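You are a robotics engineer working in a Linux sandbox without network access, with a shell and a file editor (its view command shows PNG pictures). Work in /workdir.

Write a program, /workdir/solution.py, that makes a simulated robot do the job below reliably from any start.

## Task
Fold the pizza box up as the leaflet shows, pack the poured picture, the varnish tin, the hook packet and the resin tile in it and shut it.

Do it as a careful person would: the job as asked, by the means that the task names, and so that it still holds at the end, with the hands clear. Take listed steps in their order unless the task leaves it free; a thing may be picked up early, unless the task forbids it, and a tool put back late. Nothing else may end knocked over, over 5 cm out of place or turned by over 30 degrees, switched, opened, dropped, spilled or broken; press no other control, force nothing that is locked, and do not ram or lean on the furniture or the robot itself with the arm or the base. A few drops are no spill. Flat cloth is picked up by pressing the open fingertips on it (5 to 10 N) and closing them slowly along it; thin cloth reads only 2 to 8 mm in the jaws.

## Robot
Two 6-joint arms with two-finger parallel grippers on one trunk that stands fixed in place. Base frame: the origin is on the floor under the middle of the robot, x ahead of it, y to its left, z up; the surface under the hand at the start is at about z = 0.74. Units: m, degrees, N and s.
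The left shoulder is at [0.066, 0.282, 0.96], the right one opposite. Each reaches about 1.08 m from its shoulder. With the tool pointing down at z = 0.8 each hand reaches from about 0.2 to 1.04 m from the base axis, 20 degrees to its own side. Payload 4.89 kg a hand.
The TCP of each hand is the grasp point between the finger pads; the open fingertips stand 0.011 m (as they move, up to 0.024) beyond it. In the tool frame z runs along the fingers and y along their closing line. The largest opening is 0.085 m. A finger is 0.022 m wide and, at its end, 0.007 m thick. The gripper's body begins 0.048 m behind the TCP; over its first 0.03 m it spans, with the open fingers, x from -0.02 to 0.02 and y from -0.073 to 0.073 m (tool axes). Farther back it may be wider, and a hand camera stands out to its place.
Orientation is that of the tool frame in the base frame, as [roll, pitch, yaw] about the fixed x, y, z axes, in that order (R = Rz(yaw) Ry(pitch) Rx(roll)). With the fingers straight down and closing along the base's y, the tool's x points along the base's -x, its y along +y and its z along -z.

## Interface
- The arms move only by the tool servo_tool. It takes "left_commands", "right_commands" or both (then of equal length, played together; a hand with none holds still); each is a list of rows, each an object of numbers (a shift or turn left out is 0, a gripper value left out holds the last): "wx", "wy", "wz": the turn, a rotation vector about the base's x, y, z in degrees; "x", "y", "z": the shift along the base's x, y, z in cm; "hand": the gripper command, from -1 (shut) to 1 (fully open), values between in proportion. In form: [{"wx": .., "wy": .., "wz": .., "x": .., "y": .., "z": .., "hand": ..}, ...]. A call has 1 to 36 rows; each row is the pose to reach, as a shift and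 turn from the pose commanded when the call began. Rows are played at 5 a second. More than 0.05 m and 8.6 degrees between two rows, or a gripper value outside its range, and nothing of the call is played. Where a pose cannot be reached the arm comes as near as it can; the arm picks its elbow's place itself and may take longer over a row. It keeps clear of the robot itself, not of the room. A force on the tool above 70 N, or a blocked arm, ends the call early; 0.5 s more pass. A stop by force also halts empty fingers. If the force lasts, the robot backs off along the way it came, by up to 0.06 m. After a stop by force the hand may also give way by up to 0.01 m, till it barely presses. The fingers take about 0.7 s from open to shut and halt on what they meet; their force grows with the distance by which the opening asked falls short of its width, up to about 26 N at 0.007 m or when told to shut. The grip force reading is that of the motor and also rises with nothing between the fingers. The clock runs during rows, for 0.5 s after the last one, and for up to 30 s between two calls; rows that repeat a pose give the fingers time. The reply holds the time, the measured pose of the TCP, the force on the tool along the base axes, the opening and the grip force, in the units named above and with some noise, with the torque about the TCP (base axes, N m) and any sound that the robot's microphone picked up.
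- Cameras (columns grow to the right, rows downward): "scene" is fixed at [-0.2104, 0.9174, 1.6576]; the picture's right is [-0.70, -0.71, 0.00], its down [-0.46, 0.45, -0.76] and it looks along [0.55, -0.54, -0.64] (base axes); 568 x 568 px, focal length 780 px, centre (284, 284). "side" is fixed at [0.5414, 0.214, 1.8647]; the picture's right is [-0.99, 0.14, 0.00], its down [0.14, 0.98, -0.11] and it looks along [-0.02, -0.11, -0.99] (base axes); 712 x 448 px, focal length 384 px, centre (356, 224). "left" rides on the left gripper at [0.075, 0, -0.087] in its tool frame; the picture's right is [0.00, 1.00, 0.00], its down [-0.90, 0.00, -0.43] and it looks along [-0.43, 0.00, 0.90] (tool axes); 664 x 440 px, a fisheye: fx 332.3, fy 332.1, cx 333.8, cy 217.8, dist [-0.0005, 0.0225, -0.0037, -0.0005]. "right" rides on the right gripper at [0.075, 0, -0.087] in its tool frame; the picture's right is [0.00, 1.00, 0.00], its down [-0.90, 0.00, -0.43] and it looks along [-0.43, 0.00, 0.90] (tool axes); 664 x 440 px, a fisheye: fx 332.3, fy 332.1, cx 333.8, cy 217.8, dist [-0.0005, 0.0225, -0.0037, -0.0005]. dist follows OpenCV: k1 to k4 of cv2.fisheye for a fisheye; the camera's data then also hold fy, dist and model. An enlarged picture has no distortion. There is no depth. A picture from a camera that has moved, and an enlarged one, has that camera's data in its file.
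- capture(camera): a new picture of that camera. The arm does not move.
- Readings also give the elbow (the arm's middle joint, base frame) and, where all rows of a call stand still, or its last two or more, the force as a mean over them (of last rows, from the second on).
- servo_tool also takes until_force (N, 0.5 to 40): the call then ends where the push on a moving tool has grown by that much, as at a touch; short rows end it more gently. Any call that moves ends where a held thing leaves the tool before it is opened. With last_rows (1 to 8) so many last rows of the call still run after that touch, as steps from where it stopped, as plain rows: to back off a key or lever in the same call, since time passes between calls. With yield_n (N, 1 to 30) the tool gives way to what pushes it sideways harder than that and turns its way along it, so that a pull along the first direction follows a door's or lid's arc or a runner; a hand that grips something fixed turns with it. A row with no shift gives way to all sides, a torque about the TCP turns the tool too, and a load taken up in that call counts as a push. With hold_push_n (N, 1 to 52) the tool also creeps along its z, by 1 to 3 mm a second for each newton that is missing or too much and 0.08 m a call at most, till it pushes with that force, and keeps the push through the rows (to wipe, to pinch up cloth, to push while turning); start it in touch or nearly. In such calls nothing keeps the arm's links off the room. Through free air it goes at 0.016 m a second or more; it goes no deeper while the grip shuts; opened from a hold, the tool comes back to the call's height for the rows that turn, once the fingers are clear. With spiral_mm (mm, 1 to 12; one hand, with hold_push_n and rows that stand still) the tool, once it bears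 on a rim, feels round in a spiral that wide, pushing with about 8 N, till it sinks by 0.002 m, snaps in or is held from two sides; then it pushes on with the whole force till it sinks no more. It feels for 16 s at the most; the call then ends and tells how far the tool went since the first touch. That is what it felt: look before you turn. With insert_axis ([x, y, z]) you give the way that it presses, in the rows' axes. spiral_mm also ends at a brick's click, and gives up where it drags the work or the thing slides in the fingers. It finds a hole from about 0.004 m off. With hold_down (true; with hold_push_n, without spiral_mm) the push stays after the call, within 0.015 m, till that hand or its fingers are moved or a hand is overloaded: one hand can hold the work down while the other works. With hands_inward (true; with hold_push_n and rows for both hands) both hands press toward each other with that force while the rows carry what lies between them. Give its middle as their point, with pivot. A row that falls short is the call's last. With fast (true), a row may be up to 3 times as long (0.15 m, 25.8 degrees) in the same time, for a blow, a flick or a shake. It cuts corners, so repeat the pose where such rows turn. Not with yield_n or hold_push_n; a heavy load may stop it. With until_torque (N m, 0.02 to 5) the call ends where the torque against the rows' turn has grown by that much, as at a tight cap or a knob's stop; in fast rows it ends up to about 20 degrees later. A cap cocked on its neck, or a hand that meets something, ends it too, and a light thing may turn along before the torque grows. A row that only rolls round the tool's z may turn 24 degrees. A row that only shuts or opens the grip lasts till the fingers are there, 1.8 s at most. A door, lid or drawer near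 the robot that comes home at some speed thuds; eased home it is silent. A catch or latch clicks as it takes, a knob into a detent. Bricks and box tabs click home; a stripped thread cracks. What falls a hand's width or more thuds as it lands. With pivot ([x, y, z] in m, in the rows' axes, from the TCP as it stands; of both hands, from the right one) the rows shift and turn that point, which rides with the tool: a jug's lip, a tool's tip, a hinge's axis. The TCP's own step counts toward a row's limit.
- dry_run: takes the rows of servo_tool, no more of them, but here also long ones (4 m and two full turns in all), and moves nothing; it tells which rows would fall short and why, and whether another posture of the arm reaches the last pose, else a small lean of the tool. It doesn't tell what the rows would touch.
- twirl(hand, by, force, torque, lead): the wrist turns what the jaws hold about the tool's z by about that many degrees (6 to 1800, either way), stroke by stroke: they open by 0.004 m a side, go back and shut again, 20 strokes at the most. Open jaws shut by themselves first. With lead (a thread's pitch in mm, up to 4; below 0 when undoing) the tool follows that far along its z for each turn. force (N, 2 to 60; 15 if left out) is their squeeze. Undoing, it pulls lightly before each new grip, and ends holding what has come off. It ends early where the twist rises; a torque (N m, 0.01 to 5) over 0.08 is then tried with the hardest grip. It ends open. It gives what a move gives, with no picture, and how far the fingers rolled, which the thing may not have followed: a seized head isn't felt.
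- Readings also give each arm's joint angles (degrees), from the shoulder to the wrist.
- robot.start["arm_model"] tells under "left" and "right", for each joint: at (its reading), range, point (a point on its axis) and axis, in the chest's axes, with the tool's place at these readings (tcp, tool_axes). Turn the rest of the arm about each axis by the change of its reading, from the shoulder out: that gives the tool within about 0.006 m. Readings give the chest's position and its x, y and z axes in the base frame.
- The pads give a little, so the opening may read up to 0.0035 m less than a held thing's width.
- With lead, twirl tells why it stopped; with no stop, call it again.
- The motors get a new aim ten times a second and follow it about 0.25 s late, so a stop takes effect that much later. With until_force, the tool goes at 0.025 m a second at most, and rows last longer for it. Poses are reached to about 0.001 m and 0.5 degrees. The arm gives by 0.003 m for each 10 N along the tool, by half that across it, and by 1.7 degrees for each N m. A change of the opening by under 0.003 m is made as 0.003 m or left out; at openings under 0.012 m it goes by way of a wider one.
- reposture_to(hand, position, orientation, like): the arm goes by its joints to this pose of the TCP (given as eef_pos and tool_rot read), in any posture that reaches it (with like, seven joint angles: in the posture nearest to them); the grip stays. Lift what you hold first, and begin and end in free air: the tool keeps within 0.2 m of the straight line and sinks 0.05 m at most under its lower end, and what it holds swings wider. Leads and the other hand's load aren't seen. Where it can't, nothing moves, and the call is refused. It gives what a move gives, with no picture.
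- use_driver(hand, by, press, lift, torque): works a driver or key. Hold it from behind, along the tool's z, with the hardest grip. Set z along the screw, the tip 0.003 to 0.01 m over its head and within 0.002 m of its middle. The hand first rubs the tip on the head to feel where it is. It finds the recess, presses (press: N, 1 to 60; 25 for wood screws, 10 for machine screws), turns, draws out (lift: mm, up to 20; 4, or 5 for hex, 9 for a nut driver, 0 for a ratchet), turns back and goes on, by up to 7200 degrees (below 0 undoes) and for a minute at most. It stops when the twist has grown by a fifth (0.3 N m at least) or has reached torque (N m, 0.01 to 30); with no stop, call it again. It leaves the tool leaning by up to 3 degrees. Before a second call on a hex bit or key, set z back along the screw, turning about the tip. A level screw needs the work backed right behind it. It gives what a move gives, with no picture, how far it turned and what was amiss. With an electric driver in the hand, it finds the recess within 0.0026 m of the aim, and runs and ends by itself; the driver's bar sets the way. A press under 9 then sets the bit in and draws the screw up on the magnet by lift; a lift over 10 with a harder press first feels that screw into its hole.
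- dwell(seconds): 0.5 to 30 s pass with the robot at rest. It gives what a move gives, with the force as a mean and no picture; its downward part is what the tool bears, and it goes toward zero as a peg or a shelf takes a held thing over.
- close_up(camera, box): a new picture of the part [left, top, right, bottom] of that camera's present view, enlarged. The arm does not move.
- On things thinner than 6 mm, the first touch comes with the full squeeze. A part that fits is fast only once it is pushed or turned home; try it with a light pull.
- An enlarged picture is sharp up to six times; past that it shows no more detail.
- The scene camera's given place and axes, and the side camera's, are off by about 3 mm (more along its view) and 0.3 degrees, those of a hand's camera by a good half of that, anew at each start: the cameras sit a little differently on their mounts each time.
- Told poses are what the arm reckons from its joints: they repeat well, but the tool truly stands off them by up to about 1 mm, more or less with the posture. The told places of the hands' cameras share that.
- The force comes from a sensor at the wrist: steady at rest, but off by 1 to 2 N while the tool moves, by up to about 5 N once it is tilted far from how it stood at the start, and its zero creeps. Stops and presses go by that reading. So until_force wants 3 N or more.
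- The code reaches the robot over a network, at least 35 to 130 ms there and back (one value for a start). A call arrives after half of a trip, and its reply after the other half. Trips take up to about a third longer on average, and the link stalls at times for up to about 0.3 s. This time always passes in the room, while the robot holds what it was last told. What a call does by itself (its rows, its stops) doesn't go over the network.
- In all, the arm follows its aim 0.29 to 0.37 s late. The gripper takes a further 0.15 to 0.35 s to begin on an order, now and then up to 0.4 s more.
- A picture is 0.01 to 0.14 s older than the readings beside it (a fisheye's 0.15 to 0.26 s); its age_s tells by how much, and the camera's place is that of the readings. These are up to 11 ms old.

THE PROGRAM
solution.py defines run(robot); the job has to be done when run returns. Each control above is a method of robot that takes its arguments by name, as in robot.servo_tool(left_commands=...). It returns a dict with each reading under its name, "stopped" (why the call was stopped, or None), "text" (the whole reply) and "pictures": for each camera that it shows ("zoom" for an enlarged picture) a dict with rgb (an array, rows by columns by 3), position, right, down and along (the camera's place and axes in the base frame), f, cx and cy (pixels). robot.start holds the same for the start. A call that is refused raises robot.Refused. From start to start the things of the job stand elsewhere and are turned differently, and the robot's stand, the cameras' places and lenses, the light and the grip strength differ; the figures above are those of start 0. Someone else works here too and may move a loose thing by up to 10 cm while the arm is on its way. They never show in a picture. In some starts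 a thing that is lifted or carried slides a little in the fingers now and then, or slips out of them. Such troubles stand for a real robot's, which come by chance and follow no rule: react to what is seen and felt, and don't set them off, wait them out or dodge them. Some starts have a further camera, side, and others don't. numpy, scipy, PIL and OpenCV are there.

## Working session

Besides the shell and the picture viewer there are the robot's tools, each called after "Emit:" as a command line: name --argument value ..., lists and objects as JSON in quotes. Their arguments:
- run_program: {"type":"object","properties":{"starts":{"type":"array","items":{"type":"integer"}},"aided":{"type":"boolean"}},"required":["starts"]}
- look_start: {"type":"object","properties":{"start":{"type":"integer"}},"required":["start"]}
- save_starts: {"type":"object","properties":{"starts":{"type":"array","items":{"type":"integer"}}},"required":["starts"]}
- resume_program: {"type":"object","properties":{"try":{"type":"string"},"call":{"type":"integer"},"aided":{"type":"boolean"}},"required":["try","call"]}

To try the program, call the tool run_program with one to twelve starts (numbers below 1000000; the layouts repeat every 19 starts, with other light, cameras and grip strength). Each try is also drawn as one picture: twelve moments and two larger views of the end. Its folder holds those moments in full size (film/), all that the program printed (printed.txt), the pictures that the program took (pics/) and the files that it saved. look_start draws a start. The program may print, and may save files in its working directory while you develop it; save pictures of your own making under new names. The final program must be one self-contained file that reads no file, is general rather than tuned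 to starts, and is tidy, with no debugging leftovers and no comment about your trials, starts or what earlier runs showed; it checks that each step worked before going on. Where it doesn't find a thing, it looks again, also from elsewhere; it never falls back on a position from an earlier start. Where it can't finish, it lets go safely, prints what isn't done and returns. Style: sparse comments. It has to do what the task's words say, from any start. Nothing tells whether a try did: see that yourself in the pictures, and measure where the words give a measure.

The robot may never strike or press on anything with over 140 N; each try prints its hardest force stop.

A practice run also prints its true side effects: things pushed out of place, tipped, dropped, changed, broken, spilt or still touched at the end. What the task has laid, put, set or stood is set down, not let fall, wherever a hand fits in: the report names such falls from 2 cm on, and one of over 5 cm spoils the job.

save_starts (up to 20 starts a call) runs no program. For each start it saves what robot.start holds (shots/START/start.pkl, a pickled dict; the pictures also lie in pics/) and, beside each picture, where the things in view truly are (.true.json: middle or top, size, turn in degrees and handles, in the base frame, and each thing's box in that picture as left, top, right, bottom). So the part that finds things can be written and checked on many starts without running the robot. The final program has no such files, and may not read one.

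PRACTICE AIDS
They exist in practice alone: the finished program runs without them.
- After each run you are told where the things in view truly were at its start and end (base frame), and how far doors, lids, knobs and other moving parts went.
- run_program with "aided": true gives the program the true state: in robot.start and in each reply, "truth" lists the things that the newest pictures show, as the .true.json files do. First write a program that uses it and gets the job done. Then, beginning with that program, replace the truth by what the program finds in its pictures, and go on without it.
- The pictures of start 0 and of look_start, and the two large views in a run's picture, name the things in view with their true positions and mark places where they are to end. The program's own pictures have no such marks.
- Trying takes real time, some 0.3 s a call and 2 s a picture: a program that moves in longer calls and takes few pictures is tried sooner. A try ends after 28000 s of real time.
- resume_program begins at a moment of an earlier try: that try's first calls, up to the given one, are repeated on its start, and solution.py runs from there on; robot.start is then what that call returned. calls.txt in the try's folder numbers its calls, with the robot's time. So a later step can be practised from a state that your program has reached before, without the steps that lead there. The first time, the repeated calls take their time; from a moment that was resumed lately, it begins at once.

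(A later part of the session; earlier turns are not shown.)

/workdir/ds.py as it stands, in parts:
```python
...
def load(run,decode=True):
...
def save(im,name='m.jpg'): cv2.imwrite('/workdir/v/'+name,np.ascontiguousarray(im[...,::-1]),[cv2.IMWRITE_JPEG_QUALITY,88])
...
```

```bash
cd /workdir && grep -n "open(\|np.load\|pickle\|imwrite\|imread\|truth\|\.save(" solution.py | head; echo ---; grep -n "#" solution.py | head -60; echo ---; grep -n "print(" solution.py
```

```text
---
32:# Geometry
111:# Moving the hands. A pose is a position, the tool's axes and an opening.
209:                # Card that slides off a finger is reported as a loss: go on from there.
242:# The box: the card's thickness, the height of the walls, and how far the creases lie from the middle of the base
326:# Seeing the box
630:# Seeing the things
711:# The job
715:# For a table edge this far ahead, the least and the most y of the base at which both arms reach all creases
850:    # Looking
1129:            # Nothing stands up here, so it may lie flat and only show badly, as in glare.
1134:        # Held by its edges it is only turned, to be taken by its faces next.
1234:    # Laying the blank square at the table's edge, so that its near flaps overhang
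1328:    # Folding: one hand presses the box down while the other works on it
1523:    # Raising and shutting the lid
1649:    # Packing
---
77:def footprint(name, p, yaw, margin=0.0):
771:        return [footprint(n, *q, margin) for n, q in self.items.items() if n != name]
790:            free = [q for q in spots if not any(overlap(footprint(name, q, yaw, 0.02), a) for a in taken)]
915:            taken.append(footprint(name, p, yaw))
945:        return not any(overlap(footprint(name, p, yaw, -0.003), a) for a in self.others(name) if a[0, 2] < self.table + 0.01)
1147:        corners, steps = footprint(name, p, yaw) - p, np.linspace(0, 1, 4)
1250:                if not self.in_tray(q[0]) and any(overlap(footprint(name, *q), a) for a in self.work_area())]
1652:        u, v, _ = self.box.local(footprint(name, p, yaw)).T
1661:            needs = footprint(name, p, yaw, 0.003), rectangle(p, along_u, 0.024, SPAN[name] + 0.022)
1718:            print(f'Stopped: {error}. Not done: ' + ', '.join(what for what, _ in steps[i:]) + '.')
1722:                print('A hand could not be lifted clear.')
1724:    print('The box is folded, packed and shut.')
```

```bash
cd /workdir && ls runs/065_start95/pics | grep -E "^34[5-9]|^35[0-2]" ; ls runs/065_start102/pics | grep -E "^269|^308|^370"; ls runs/065_start103/pics | grep -E "^347"; python - <<'E'
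from PIL import Image, ImageDraw
import glob
items=[('065_start95','349_right'),('065_start102','269_left'),('065_start102','308_left'),('065_start102','370_right'),('065_start103','347_right')]
W=Image.new('RGB',(664*3,440*2))
for i,(r,n) in enumerate(items):
    f=glob.glob(f'runs/{r}/pics/{n}*.png')+glob.glob(f'runs/{r}/pics/{n}*.jpg')
    im=Image.open(f[0]).convert('RGB').resize((664,440))
    ImageDraw.Draw(im).text((5,5),r+' '+n,fill=(255,0,0))
    W.paste(im,(664*(i%3),440*(i//3)))
W.save('v/seeks_065.png')
E
for s in 95 102 103; do echo == $s; cat runs/065_start$s/printed.txt | tail -5; done; sed -n 1,12p runs/065_start95/calls.txt
```

```text
349_right.json
349_right.png
351_right.json
351_right.png
269_left.json
269_left.png
308_left.json
308_left.png
370_right.json
370_right.png
347_right.json
347_right.png
== 95
The box is folded, packed and shut.
== 102
The box is folded, packed and shut.
== 103
The box is folded, packed and shut.
1 3.1 s servo_tool
2 3.2 s capture
3 3.3 s capture
4 6.2 s servo_tool
5 6.2 s capture
6 6.3 s capture
7 18.6 s servo_tool
8 21.2 s servo_tool
9 23.0 s servo_tool
10 27.3 s servo_tool
11 27.4 s capture
12 27.6 s capture
```

View /workdir/v/seeks_065.png

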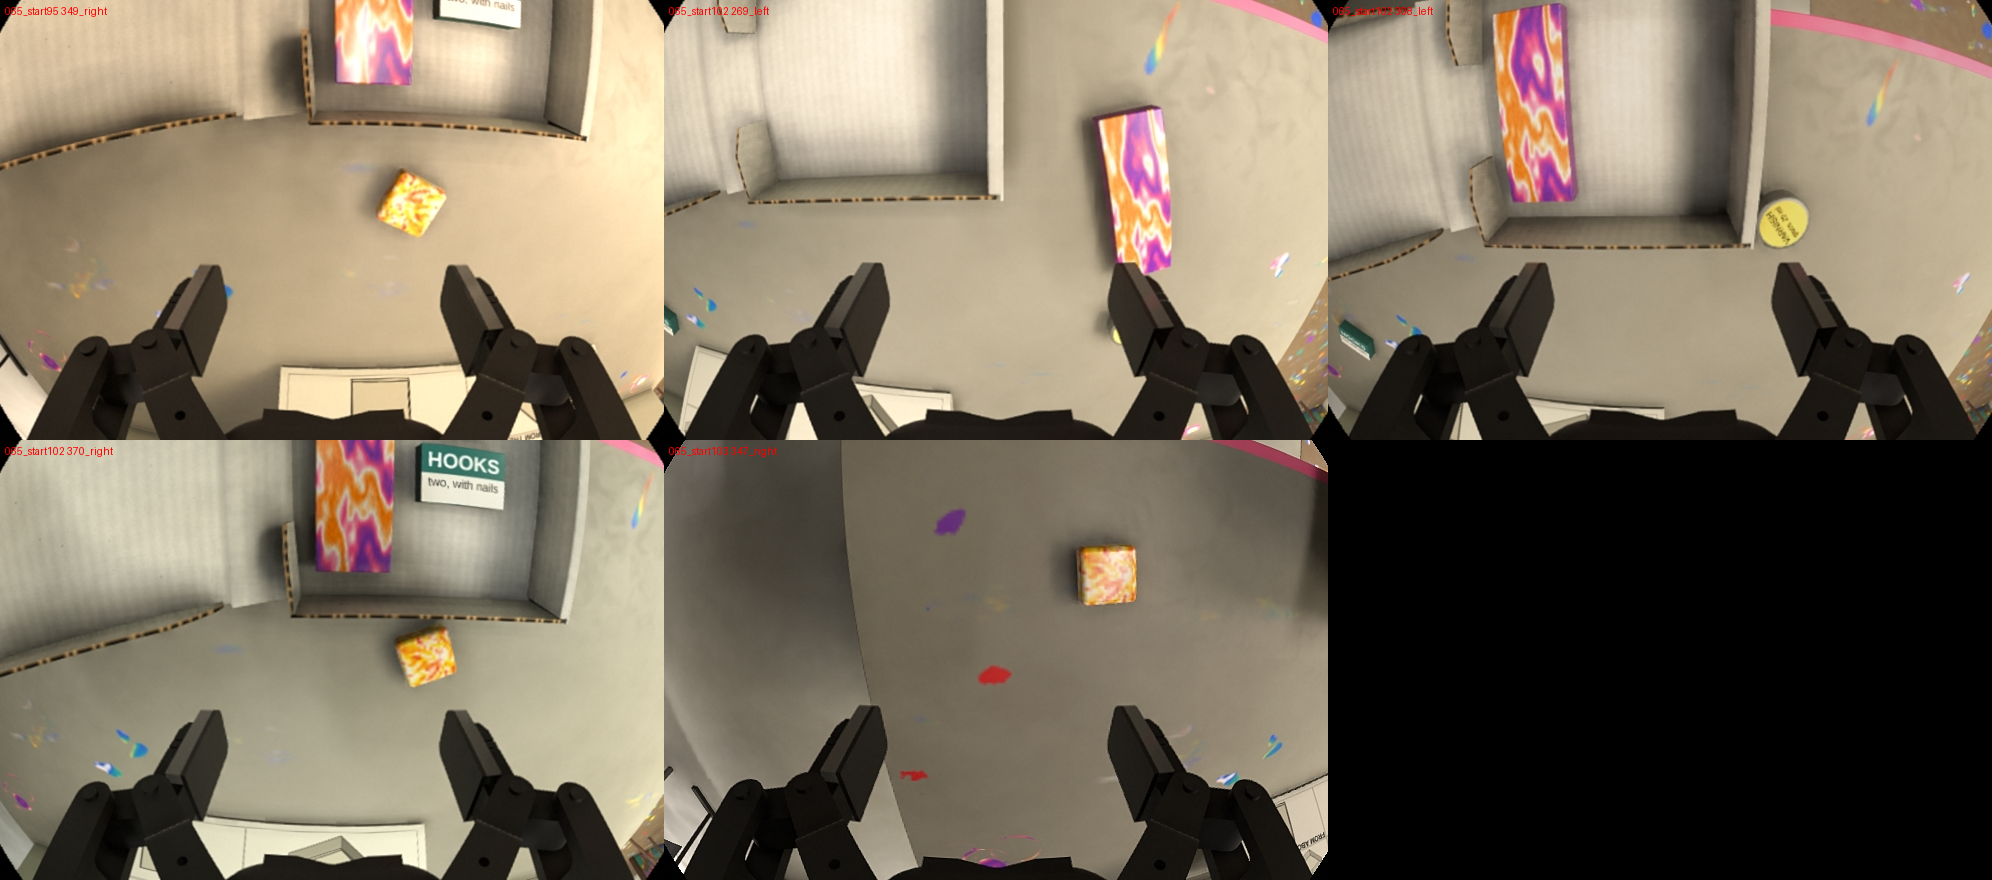

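```bash
cd /workdir && for p in 95:349 102:269 102:308 102:370 103:347; do s=${p%:*}; n=${p#*:}; echo == $s $n; sed -n "$((n-16)),$((n+12))p" runs/065_start$s/calls.txt | tr '\n' ';'; echo; done; ls runs/065_start102; sed -n 1095,1232p solution.py
```

```text
== 95 349
333 725.3 s capture;334 725.4 s capture;335 725.6 s capture;336 728.3 s servo_tool;337 728.4 s capture;338 728.5 s capture;339 728.6 s capture;340 731.0 s servo_tool;341 731.1 s capture;342 731.2 s capture;343 731.3 s capture;344 734.0 s servo_tool;345 734.0 s capture;346 734.3 s capture;347 734.4 s capture;348 736.9 s servo_tool;349 736.9 s capture;350 737.0 s capture;351 740.4 s servo_tool;352 741.8 s servo_tool;353 744.3 s servo_tool;354 748.2 s servo_tool;355 751.9 s servo_tool;356 755.7 s servo_tool;357 758.1 s servo_tool;358 759.8 s servo_tool;359 762.7 s servo_tool;360 764.2 s servo_tool;361 765.1 s servo_tool;
== 102 269
253 582.7 s capture;254 587.4 s servo_tool;255 587.5 s capture;256 590.1 s servo_tool;257 590.2 s capture;258 591.6 s servo_tool;259 593.3 s servo_tool;260 595.4 s servo_tool;261 596.5 s servo_tool;262 599.0 s servo_tool;263 601.4 s servo_tool;264 604.5 s servo_tool;265 604.6 s capture;266 607.3 s servo_tool;267 607.5 s capture;268 610.2 s servo_tool;269 610.4 s capture;270 615.7 s servo_tool;271 615.8 s capture;272 615.9 s capture;273 621.6 s servo_tool;274 621.7 s capture;275 624.1 s servo_tool;276 624.2 s capture;277 626.0 s servo_tool;278 628.9 s servo_tool;279 631.0 s servo_tool;280 632.2 s servo_tool;281 635.3 s servo_tool;
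== 102 308
292 657.6 s servo_tool;293 657.7 s capture;294 660.5 s servo_tool;295 660.7 s capture;296 662.3 s servo_tool;297 664.0 s servo_tool;298 666.1 s servo_tool;299 667.2 s servo_tool;300 672.5 s servo_tool;301 676.9 s servo_tool;302 681.1 s servo_tool;303 682.4 s servo_tool;304 682.5 s capture;305 682.7 s capture;306 683.9 s servo_tool;307 690.0 s servo_tool;308 691.9 s servo_tool;309 693.2 s servo_tool;310 695.8 s servo_tool;311 695.9 s capture;312 701.7 s servo_tool;313 701.9 s capture;314 704.5 s servo_tool;315 704.6 s capture;316 706.1 s servo_tool;317 707.8 s servo_tool;318 709.9 s servo_tool;319 711.0 s servo_tool;320 715.5 s servo_tool;
== 102 370
354 779.9 s capture;355 782.6 s servo_tool;356 782.7 s capture;357 782.9 s capture;358 783.1 s capture;359 785.5 s servo_tool;360 785.6 s capture;361 785.7 s capture;362 785.9 s capture;363 788.6 s servo_tool;364 788.7 s capture;365 788.8 s capture;366 789.0 s capture;367 791.5 s servo_tool;368 791.6 s capture;369 791.8 s capture;370 795.2 s servo_tool;371 796.5 s servo_tool;372 799.0 s servo_tool;373 802.9 s servo_tool;374 806.6 s servo_tool;375 809.6 s servo_tool;376 811.9 s servo_tool;377 813.6 s servo_tool;378 816.5 s servo_tool;379 818.2 s servo_tool;380 819.8 s servo_tool;381 821.3 s servo_tool;382 824.0 s servo_tool;
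== 103 347
331 725.4 s servo_tool;332 725.5 s capture;333 730.5 s servo_tool;334 734.8 s servo_tool;335 734.9 s capture;336 735.0 s capture;337 735.1 s capture;338 737.8 s servo_tool;339 737.9 s capture;340 738.0 s capture;341 738.2 s capture;342 740.6 s servo_tool;343 740.7 s capture;344 740.8 s capture;345 741.0 s capture;346 743.6 s servo_tool;347 743.7 s capture;348 743.8 s capture;349 744.0 s capture;350 746.4 s servo_tool;351 746.5 s capture;352 746.6 s capture;353 750.0 s servo_tool;354 751.3 s servo_tool;355 753.8 s servo_tool;356 757.7 s servo_tool;357 761.4 s servo_tool;358 764.3 s servo_tool;359 766.6 s servo_tool;
calls.txt
film
film.png
pics
printed.txt
solution.py
                self.shove(h, name)
            return False
        if not self.close_in(h, name):
            return False
        p, cam, g = self.items[name][0], self.grasp_heading(h, name), self.opening(name)
        if self.room(name, cam, self.walls()) > -0.004:
            grasp = tips(self.grasp_point(name), cam, SPAN[name])[0]
            over = grasp + UP * 0.025 if self.height(p, p) < self.table + 0.02 else np.r_[grasp[:2], self.p[h][2]]
            self.move({h: (over, tool(-UP, cam), g)}, rest=2)
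            if not self.move({h: (grasp,)}, step=0.005, until_force=8):
                self.grip(h, SPAN[name] - 0.008)
                self.move({h: ()}, rest=1)
                if self.gripping(h, name):
                    return True
                self.grip(h, g)
            self.rise(h)
            if not self.stayed(h, name):
                return False
        self.shove(h, name)
        return False

    def lay_flat(self, h, name):
        """Pinch a thing that leans or stands on edge, and lay it over on the table. False if it gives no hold."""
        cam, spot = self.grasp_heading(h, name), self.free_spot(h, name)
        if self.room(name, cam, self.walls()) < -0.004:
            return False
        p, R, _ = tips(self.grasp_point(name), cam, 0.018)
        self.go({h: (p + UP * 0.07, R, 0.07)})
        if self.move({h: (p,)}, step=0.004, until_force=4):
            self.move({h: (self.p[h] + UP * 0.008,)})
        self.grip(h, 0.0)
        self.move({h: ()}, rest=1)
        g = self.width(h)
        if g < 0.01:
            # Nothing stands up here, so it may lie flat and only show badly, as in glare.
            self.leeway[name] = min(self.leeway[name] + 0.1, 0.15)
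            self.release(h)
            return False
        outward = level(90 * side_of(h))
        # Held by its edges it is only turned, to be taken by its faces next.
        cam, z = (BACK, -UP - outward) if g < 0.028 else (outward, -UP)
        self.go({h: tips(spot + UP * 0.06, cam, g, z)[:2]}, z=0.13, slack=0.02)
        self.move({h: (self.p[h] - UP * 0.055,)}, step=0.003, until_force=3)
        self.grip(h, g + 0.008)
        self.move({h: (self.p[h] - unit(z) * 0.07,)}, step=0.01)
        self.items[name] = (spot, 0)
        self.seek(h, name)
        return True

    def way_out(self, h, name):
        """A shift that takes a thing into the open, and where and how the shut fingers go down for it."""
        (p, yaw), obstacles, plans = self.items[name], self.obstacles(name), []
        corners, steps = footprint(name, p, yaw) - p, np.linspace(0, 1, 4)
        for a, length, turn, pushing in product(range(0, 360, 15), (0.02, 0.035, 0.05), (0, 90), {False, self.shoves % 3 > 0}):
            d, cam = level(a), level(inward(h, p) + wrap(a + turn - inward(h, p), 180))
            start = np.r_[p[:2], self.table + 0.02] - pushing * (UP * 0.012 + d * ((corners @ d).max() + 0.014))
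            room = min(clearance(obstacles, tips(start + d * length * t, cam, 0.0)) for t in steps)
            gaps = [distance(obstacles, name, p + d * length * t, yaw) for t in steps]
            merit = min(gaps[-1], 0.03) + min(gaps) + 5 * min(room, 0) + 0.02 * pushing - 0.1 * length
            merit += 0.004 * cosd(a - 110 * self.shoves)
            merit -= (not self.in_tray(p)) * max(abs(p[0] + d[0] * length - self.edge - 0.17) - 0.1, 0)
            plans.append((merit, d * length, start, cam, pushing))
        return max(plans, key=lambda plan: plan[0])[1:]

    def shove(self, h, name):
        """Push a thing that lies too near a wall or a neighbour, or else press lightly on it and draw it along."""
        self.shoves += 1
        by, start, cam, pushing = self.way_out(h, name)
        P = lambda z: tips(np.r_[start[:2], self.table + z], cam, 0.0)
        self.go({h: P(0.08)})
        self.move({h: P(-0.003)}, step=0.003, until_force=3)
        if pushing:
            self.move({h: [(self.p[h] + UP * 0.003,), (self.p[h] + UP * 0.003 + by * 1.1,)]}, step=0.004, until_force=10)
        else:
            self.move({h: (self.p[h] + by,)}, step=0.004, rest=1, hold_push_n=4)
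        self.release(h)
        self.seek(h, name)

    def carry(self, h, route):
        """Keep low, except over the box."""
        for p, cam in route:
            z = max(self.table + 0.062, self.height(p, p) + 0.05)
            self.move({h: self.way(h, (np.r_[p[:2], z], tool(-UP, cam)), 0.062)}, step=0.03, carrying=True, slack=0.02)
        self.move({h: ()}, rest=2, carrying=True, slack=0.02)

    def set_down(self, h, name, spot, cam):
        if not self.gripping(h, name):
            raise Snag('dropped')
        p, R, _ = tips(spot - UP * 0.002, cam, SPAN[name])
        self.move({h: (np.r_[p[:2], self.p[h][2]], R)}, rest=1, carrying=True)
        self.move({h: (p,)}, step=0.003, until_force=4, carrying=True)
        if self.pos(h)[2] > p[2] + 0.018:
            raise Snag('something is in the way')
        self.grip(h, SPAN[name] + 0.007)
        self.items[name] = (spot, heading(cam) + 90 * (name == 'hooks'))
        self.rise(h, 0.07, step=0.015)

    def give_up(self, h, name, origin):
        """Take a thing that is still held back to where it lay, or else lower it on the spot."""
        held = lambda: self.gripping(h, name) and self.g[h] < SPAN[name]
        if held():
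            with suppress(Snag):
                self.carry(h, [origin])
                return self.set_down(h, name, *origin)
        self.items[name] = (np.r_[self.pos(h)[:2], self.table], self.items[name][1])
        if held():
            self.move({h: (self.items[name][0] + UP * 0.02,)}, step=0.003, until_force=4, slack=1)
            self.grip(h, SPAN[name] + 0.007)

    def transfer(self, name, deliver):
        """Pick a thing up, deliver it and see where it is. True if it was set down as meant."""
        h = nearer(self.items[name][0])
        self.park(other(h))
        if not self.pick(h, name):
            return False
        origin = (self.items[name][0], self.R[h][:, 0])
        try:
            deliver(h, name)
        except Snag:
            self.give_up(h, name, origin)
            self.seek(h, name)
            return False
        p = self.items[name][0]
        self.go({h: tips(np.r_[p[:2], max(self.table + 0.11, self.height(p, p) + 0.03)], self.R[h][:, 0], OPEN)}, rest=2, slack=1)
        if not self.see_item(self.shots(h), name):
            self.seek(h, name)
        return True


SPOTS = {'picture': (0.0, 0.051), 'tin': (-0.052, -0.024), 'hooks': (0.001, -0.019), 'tile': (0.053, -0.024)}
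STANDING = dict.fromkeys(['front', 'top', 'inner', ('side', -1), ('side', 1), ('ear', -1, -1), ('ear', 1, -1)], 90)


class Job(Handling):
    curled = False

    def angle(self, name):
        return self.angles.get(name, 0)
```

```bash
cd /workdir && for s in 95 102 103; do echo == $s; ls runs/065_start$s/pics | grep png | awk -F_ '$1>=240 && $1<=385' | tr '\n' ' '; echo; done; grep -n "def seek" -A42 solution.py; grep -n "def close_in" -A26 solution.py; grep -n "def pick" -A14 solution.py
```

```text
== 95
240_left.png 241_right.png 251_left.png 252_right.png 256_left.png 257_right.png 272_left.png 273_right.png 275_left.png 277_left.png 286_left.png 287_right.png 293_left.png 295_left.png 297_left.png 306_left.png 307_right.png 313_left.png 316_right.png 318_right.png 328_left.png 329_right.png 335_right.png 338_right.png 340_right.png 349_right.png 351_right.png 353_right.png 358_left.png 359_right.png 361_left.png 363_left.png 370_left.png 371_right.png 378_left.png 380_left.png 381_right.png 382_left.png 384_left.png 385_right.png 
== 102
255_left.png 256_right.png 258_left.png 260_left.png 269_left.png 271_left.png 273_left.png 275_left.png 276_right.png 278_left.png 280_left.png 288_left.png 289_right.png 295_left.png 297_left.png 299_left.png 308_left.png 310_left.png 312_left.png 314_left.png 315_right.png 317_left.png 320_left.png 327_left.png 328_right.png 334_left.png 338_right.png 340_right.png 349_left.png 350_right.png 357_right.png 359_right.png 361_right.png 370_right.png 372_right.png 375_right.png 378_left.png 379_right.png 381_left.png 383_left.png 
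== 103
240_right.png 250_left.png 251_right.png 254_left.png 255_right.png 272_left.png 273_right.png 275_left.png 277_left.png 286_left.png 287_right.png 293_left.png 295_left.png 297_left.png 306_left.png 307_right.png 313_left.png 316_right.png 318_right.png 328_left.png 329_right.png 335_right.png 338_right.png 340_right.png 347_right.png 349_right.png 351_right.png 354_left.png 355_right.png 359_right.png 361_right.png 370_left.png 371_right.png 378_right.png 381_left.png 382_right.png 383_left.png 385_left.png 
947:    def seek(self, h, name, again=True):
948-        """Make out from three sides how a thing has come to lie near its last place: flat or askew."""
949-        p, shots, found = self.items[name][0], [], []
950-        for dx, dy in ((0.0, -0.07), (0.06, 0), (0.0, 0.07)):
951-            q = np.array([min(p[0] + dx, self.edge + 0.28), p[1] + dy, 0])
952-            self.go({h: tips(q + UP * max(self.table + 0.14, self.height(q, q) + 0.04), BACK, OPEN)}, rest=2, slack=1)
953-            shots += self.shots(h)
954-        if np.linalg.norm(p - self.box.o) < 0.2:
955-            self.track(shots)
956-        for s in shots:
957-            s.panels = placed(self.box, self.angles)
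958-        for n, (q, _) in self.items.items():
959-            if n != name and self.in_tray(q) and self.in_tray(p):
960-                self.see_item(shots, n)
961-        for face, z, taken in product(FACES[name], (0, 0.018, 0.035, WALL), ([], self.others(name, 0.005))):
962-            q, yaw, score = search_item(shots, name, face, p - 0.14, p + 0.14, self.table + max(z, CARD / 2), taken)
963-            q, yaw, shown = fit_item(shots, name, face, np.r_[q[:2], self.table + (z or CARD * self.in_tray(q))], yaw)
964-            merit = score + shown / 2
965-            flat = min((merit - 0.95) / 1.5, shown - 0.42) > -self.leeway[name] and self.can_lie(name, q, yaw, z)
966-            if flat or taken:
967-                found.append((merit, face if flat else 'askew', q, yaw))
968-        merit, face, q, yaw = max(found, key=lambda f: f[0])
969-        if merit < 0.5:
970-            return self.find(name)
971-        self.items[name], self.faces[name] = (q, yaw), face
972-        if again and np.linalg.norm((q - p)[:2]) > 0.11:
973-            self.seek(h, name, False)
974-
975-    def survey(self):
976-        shots = []
977-        for x in (0.5, 0.62, 0.4):
978-            shots += self.overview(x)
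979-            edge = find_edge(shots, self.table)
980-            if edge is not None:
981-                break
982-        else:
983-            raise Failed("the table's edge cannot be found")
984-        self.edge = edge
985-        for x, y, z in ((0.27, 0.27, 0.33), (0.15, 0.15, 0.3), (0.2, 0.35, 0.4)):
986-            shots += self.overview(edge + x, y, z)
987-            found = search_box(shots, (edge, -0.35), (edge + 0.4, 0.35), self.table, {}, range(0, 360, 3))
988-            box, _ = fit_box(shots, found, {}, {})
989-            if clarity(shots, box, {}) > 0.42:
1071:    def close_in(self, h, name):
1072-        """True once a thing is seen lying still under the hand."""
1073-        low = False
1074-        for _ in range(7):
1075-            p = self.items[name][0]
1076-            seen = self.hover(h, name, 0.04 if low else 0.11)
1077-            if not seen and not low:
1078-                break
1079-            if seen and low and np.linalg.norm(self.items[name][0] - p) < 0.008:
1080-                return True
1081-            low = seen
1082-        if self.stayed(h, name):
1083-            self.faces[name] = 'askew'
1084-        return False
1085-
1086-    def stayed(self, h, name):
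1087-        p = self.items[name][0]
1088-        self.seek(h, name)
1089-        return np.linalg.norm((self.items[name][0] - p)[:2]) < 0.008
1090-
1091-    def pick(self, h, name):
1092-        """Grasp a thing, or else make it easier to grasp at the next try."""
1093-        if self.faces[name] == 'askew':
1094-            if not self.lay_flat(h, name):
1095-                self.shove(h, name)
1096-            return False
1097-        if not self.close_in(h, name):
1091:    def pick(self, h, name):
1092-        """Grasp a thing, or else make it easier to grasp at the next try."""
1093-        if self.faces[name] == 'askew':
1094-            if not self.lay_flat(h, name):
1095-                self.shove(h, name)
1096-            return False
1097-        if not self.close_in(h, name):
1098-            return False
1099-        p, cam, g = self.items[name][0], self.grasp_heading(h, name), self.opening(name)
1100-        if self.room(name, cam, self.walls()) > -0.004:
1101-            grasp = tips(self.grasp_point(name), cam, SPAN[name])[0]
1102-            over = grasp + UP * 0.025 if self.height(p, p) < self.table + 0.02 else np.r_[grasp[:2], self.p[h][2]]
1103-            self.move({h: (over, tool(-UP, cam), g)}, rest=2)
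1104-            if not self.move({h: (grasp,)}, step=0.005, until_force=8):
1105-                self.grip(h, SPAN[name] - 0.008)
```

```bash
cd /workdir && python - <<'E'
from PIL import Image, ImageDraw
import json, numpy as np
rows=[('065_start95',['335_right','338_right','340_right','349_right']),
('065_start102',['255_left','258_left','260_left','269_left']),
('065_start102',['295_left','297_left','299_left','308_left']),
('065_start102',['357_right','359_right','361_right','370_right']),
('065_start103',['335_right','338_right','340_right','347_right'])]
w,h=498,330
W=Image.new('RGB',(w*4,h*5))
for j,(r,ns) in enumerate(rows):
    for i,n in enumerate(ns):
        im=Image.open(f'runs/{r}/pics/{n}.png').convert('RGB').resize((w,h))
        d=json.load(open(f'runs/{r}/pics/{n}.json'))
        ImageDraw.Draw(im).text((5,5),r+' '+n+' '+str(np.round(d['position'],3)),fill=(255,0,0))
        W.paste(im,(w*i,h*j))
W.save('v/seeks_065b.png')
E
grep -n "def shots" -A12 solution.py; grep -n "def hover" -A16 solution.py
```

```text
852:    def shots(self, *hands):
853-        poses = {h: (self.pos(h), self.ori(h), self.width(h)) for h in HANDS}
854-        shots = [Shot(h, self.robot.capture(camera=h)['pictures'][h], poses) for h in hands]
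855-        for s in shots:
856-            s.mount(self.mounts[s.name])
857-        return shots
858-
859-    def look(self, poses):
860-        self.go(poses, rest=2, slack=1)
861-        return self.shots(*HANDS)
862-
863-    def overview(self, x, y=0.27, z=0.33):
864-        return self.look({h: tips(np.array([x, y * side_of(h), self.table + z]), BACK, OPEN) for h in HANDS})
1062:    def hover(self, h, name, z):
1063-        p = self.items[name][0]
1064-        z = max(z, self.height(p, p) + 0.015 - p[2])
1065-        self.go({h: tips(p + UP * z, self.grasp_heading(h, name), OPEN)}, z=0.1, rest=2, slack=0.03)
1066-        return self.see_item(self.shots(h), name)
1067-
1068-    def gripping(self, h, name):
1069-        return -0.0045 < self.width(h) - SPAN[name] < 0.004
1070-
1071-    def close_in(self, h, name):
1072-        """True once a thing is seen lying still under the hand."""
1073-        low = False
1074-        for _ in range(7):
1075-            p = self.items[name][0]
1076-            seen = self.hover(h, name, 0.04 if low else 0.11)
1077-            if not seen and not low:
1078-                break
```

View /workdir/v/seeks_065b.png

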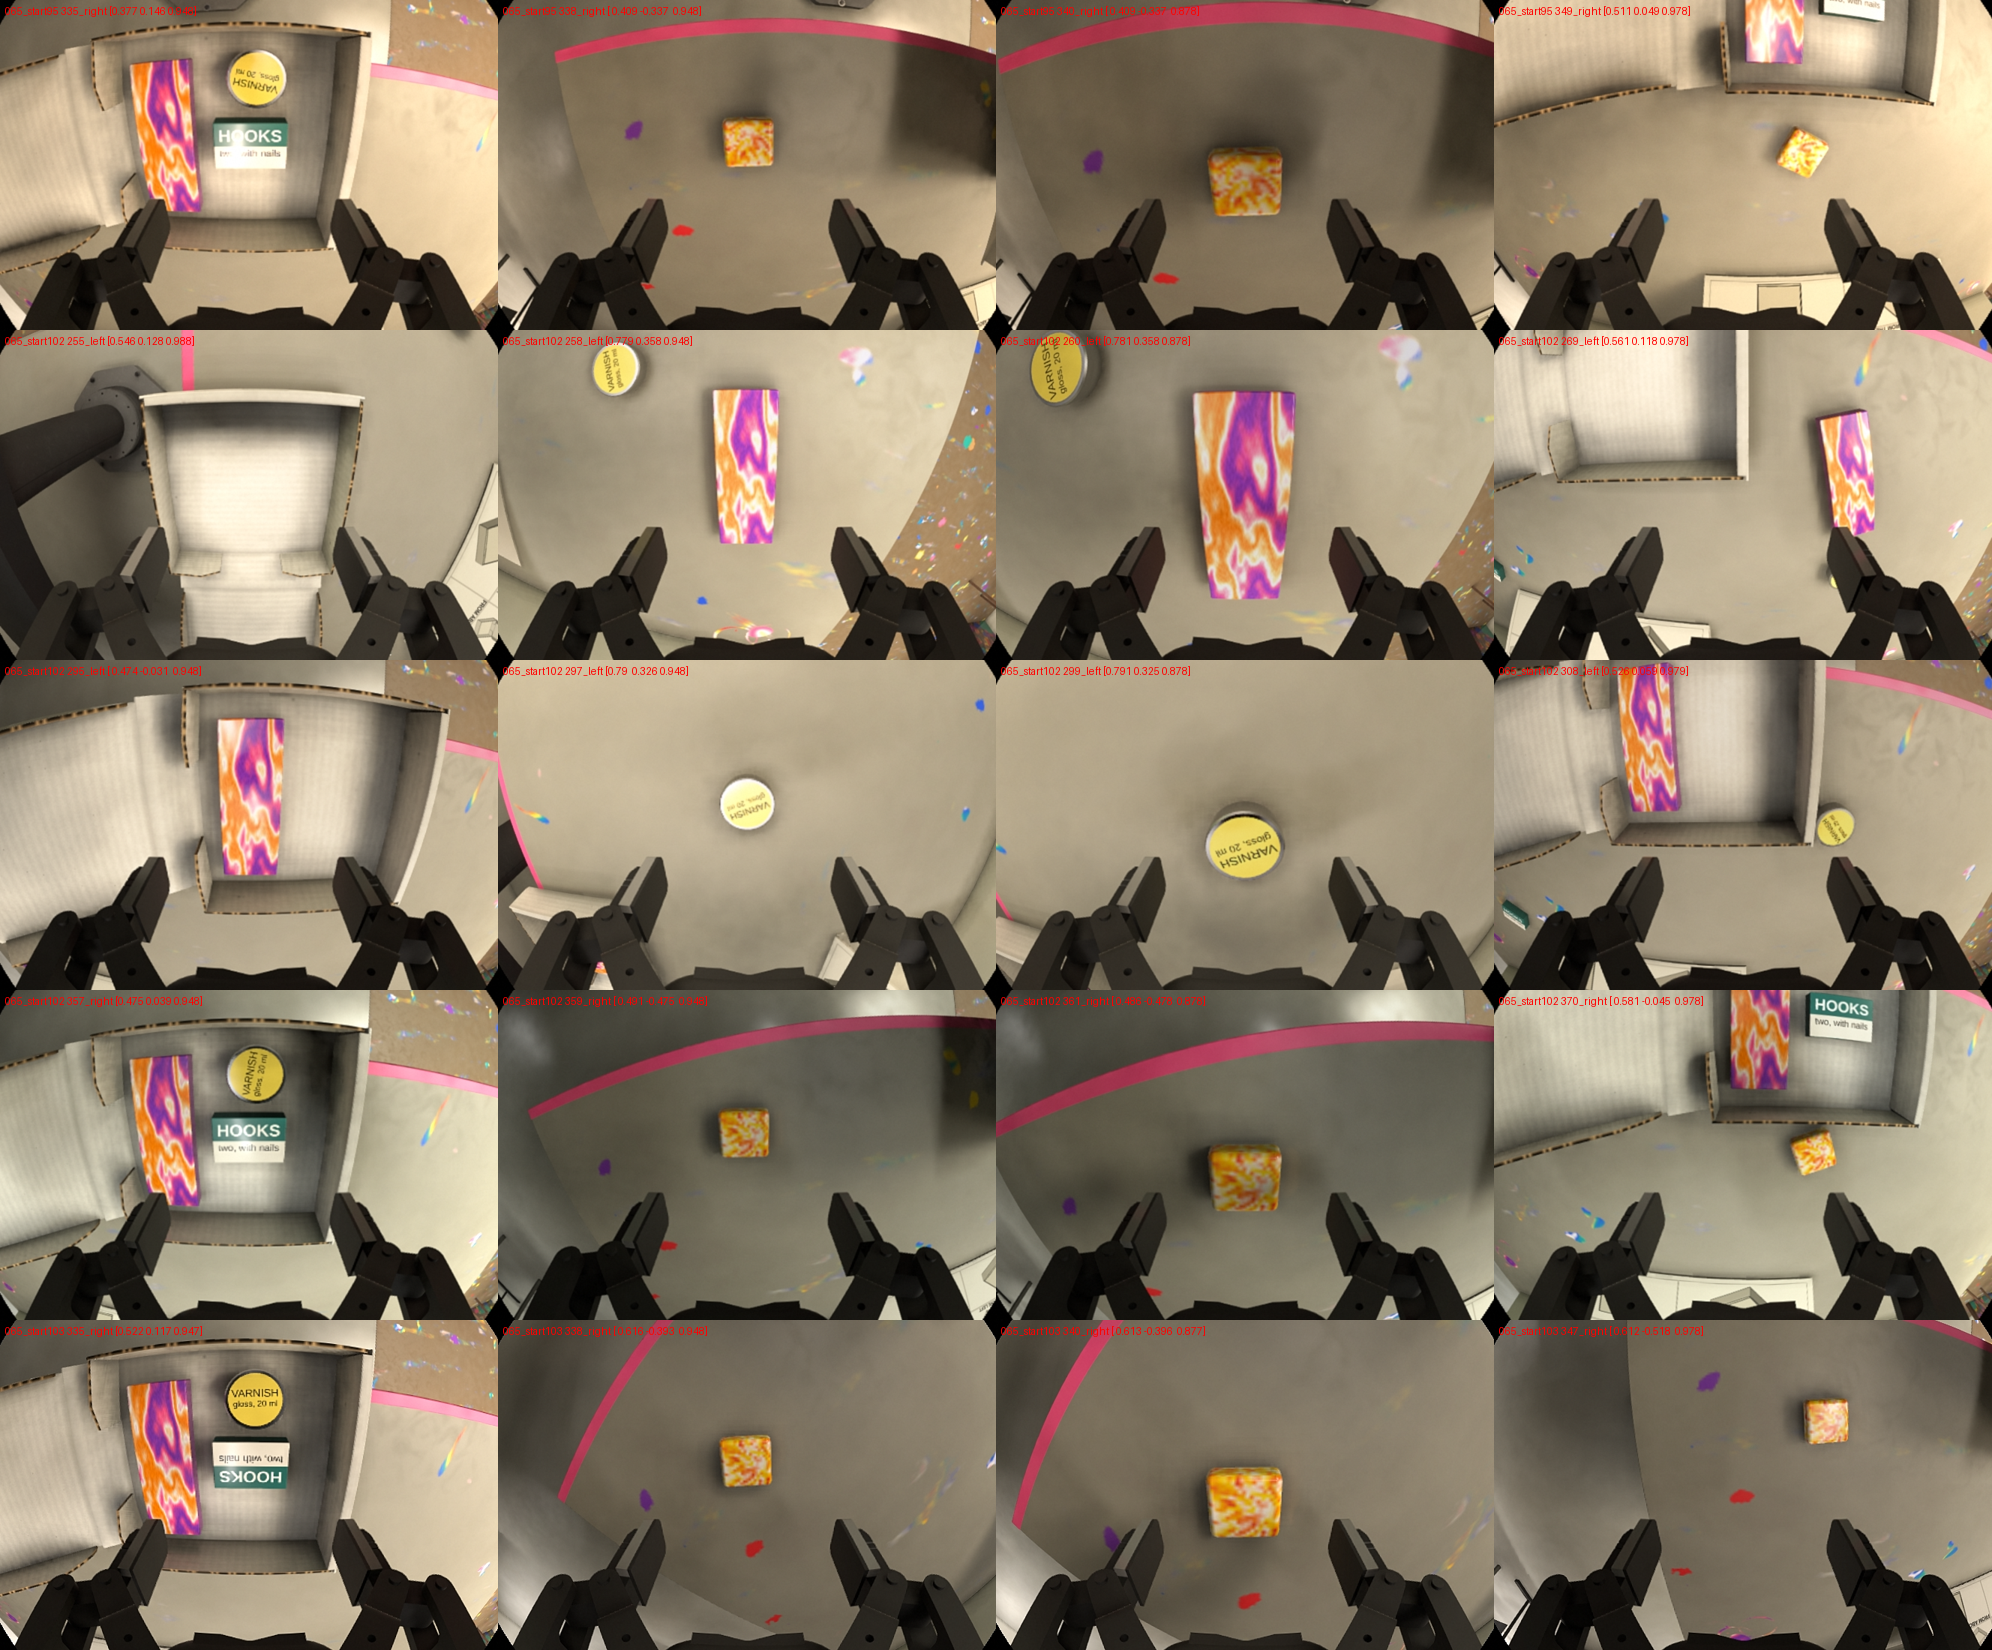

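```bash
cd /workdir && for d in runs/064_* runs/065_*; do cmp -s $d/solution.py solution.py && s=same || s=DIFFERENT; echo "$d $s | $(tail -1 $d/printed.txt)"; done; ls runs | tail -3
```

```text
runs/064_start100 same | The box is folded, packed and shut.
runs/064_start77 same | The box is folded, packed and shut.
runs/064_start79 same | The box is folded, packed and shut.
runs/064_start80 same | The box is folded, packed and shut.
runs/064_start82 same | The box is folded, packed and shut.
runs/064_start85 same | The box is folded, packed and shut.
runs/064_start87 same | The box is folded, packed and shut.
runs/064_start88 same | The box is folded, packed and shut.
runs/064_start89 same | The box is folded, packed and shut.
runs/064_start91 same | The box is folded, packed and shut.
runs/065_start102 same | The box is folded, packed and shut.
runs/065_start103 same | The box is folded, packed and shut.
runs/065_start105 same | The box is folded, packed and shut.
runs/065_start109 same | The box is folded, packed and shut.
runs/065_start111 same | The box is folded, packed and shut.
runs/065_start112 same | The box is folded, packed and shut.
runs/065_start113 same | The box is folded, packed and shut.
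runs/065_start95 same | The box is folded, packed and shut.
runs/065_start97 same | The box is folded, packed and shut.
runs/065_start98 same | The box is folded, packed and shut.
065_start95
065_start97
065_start98
```

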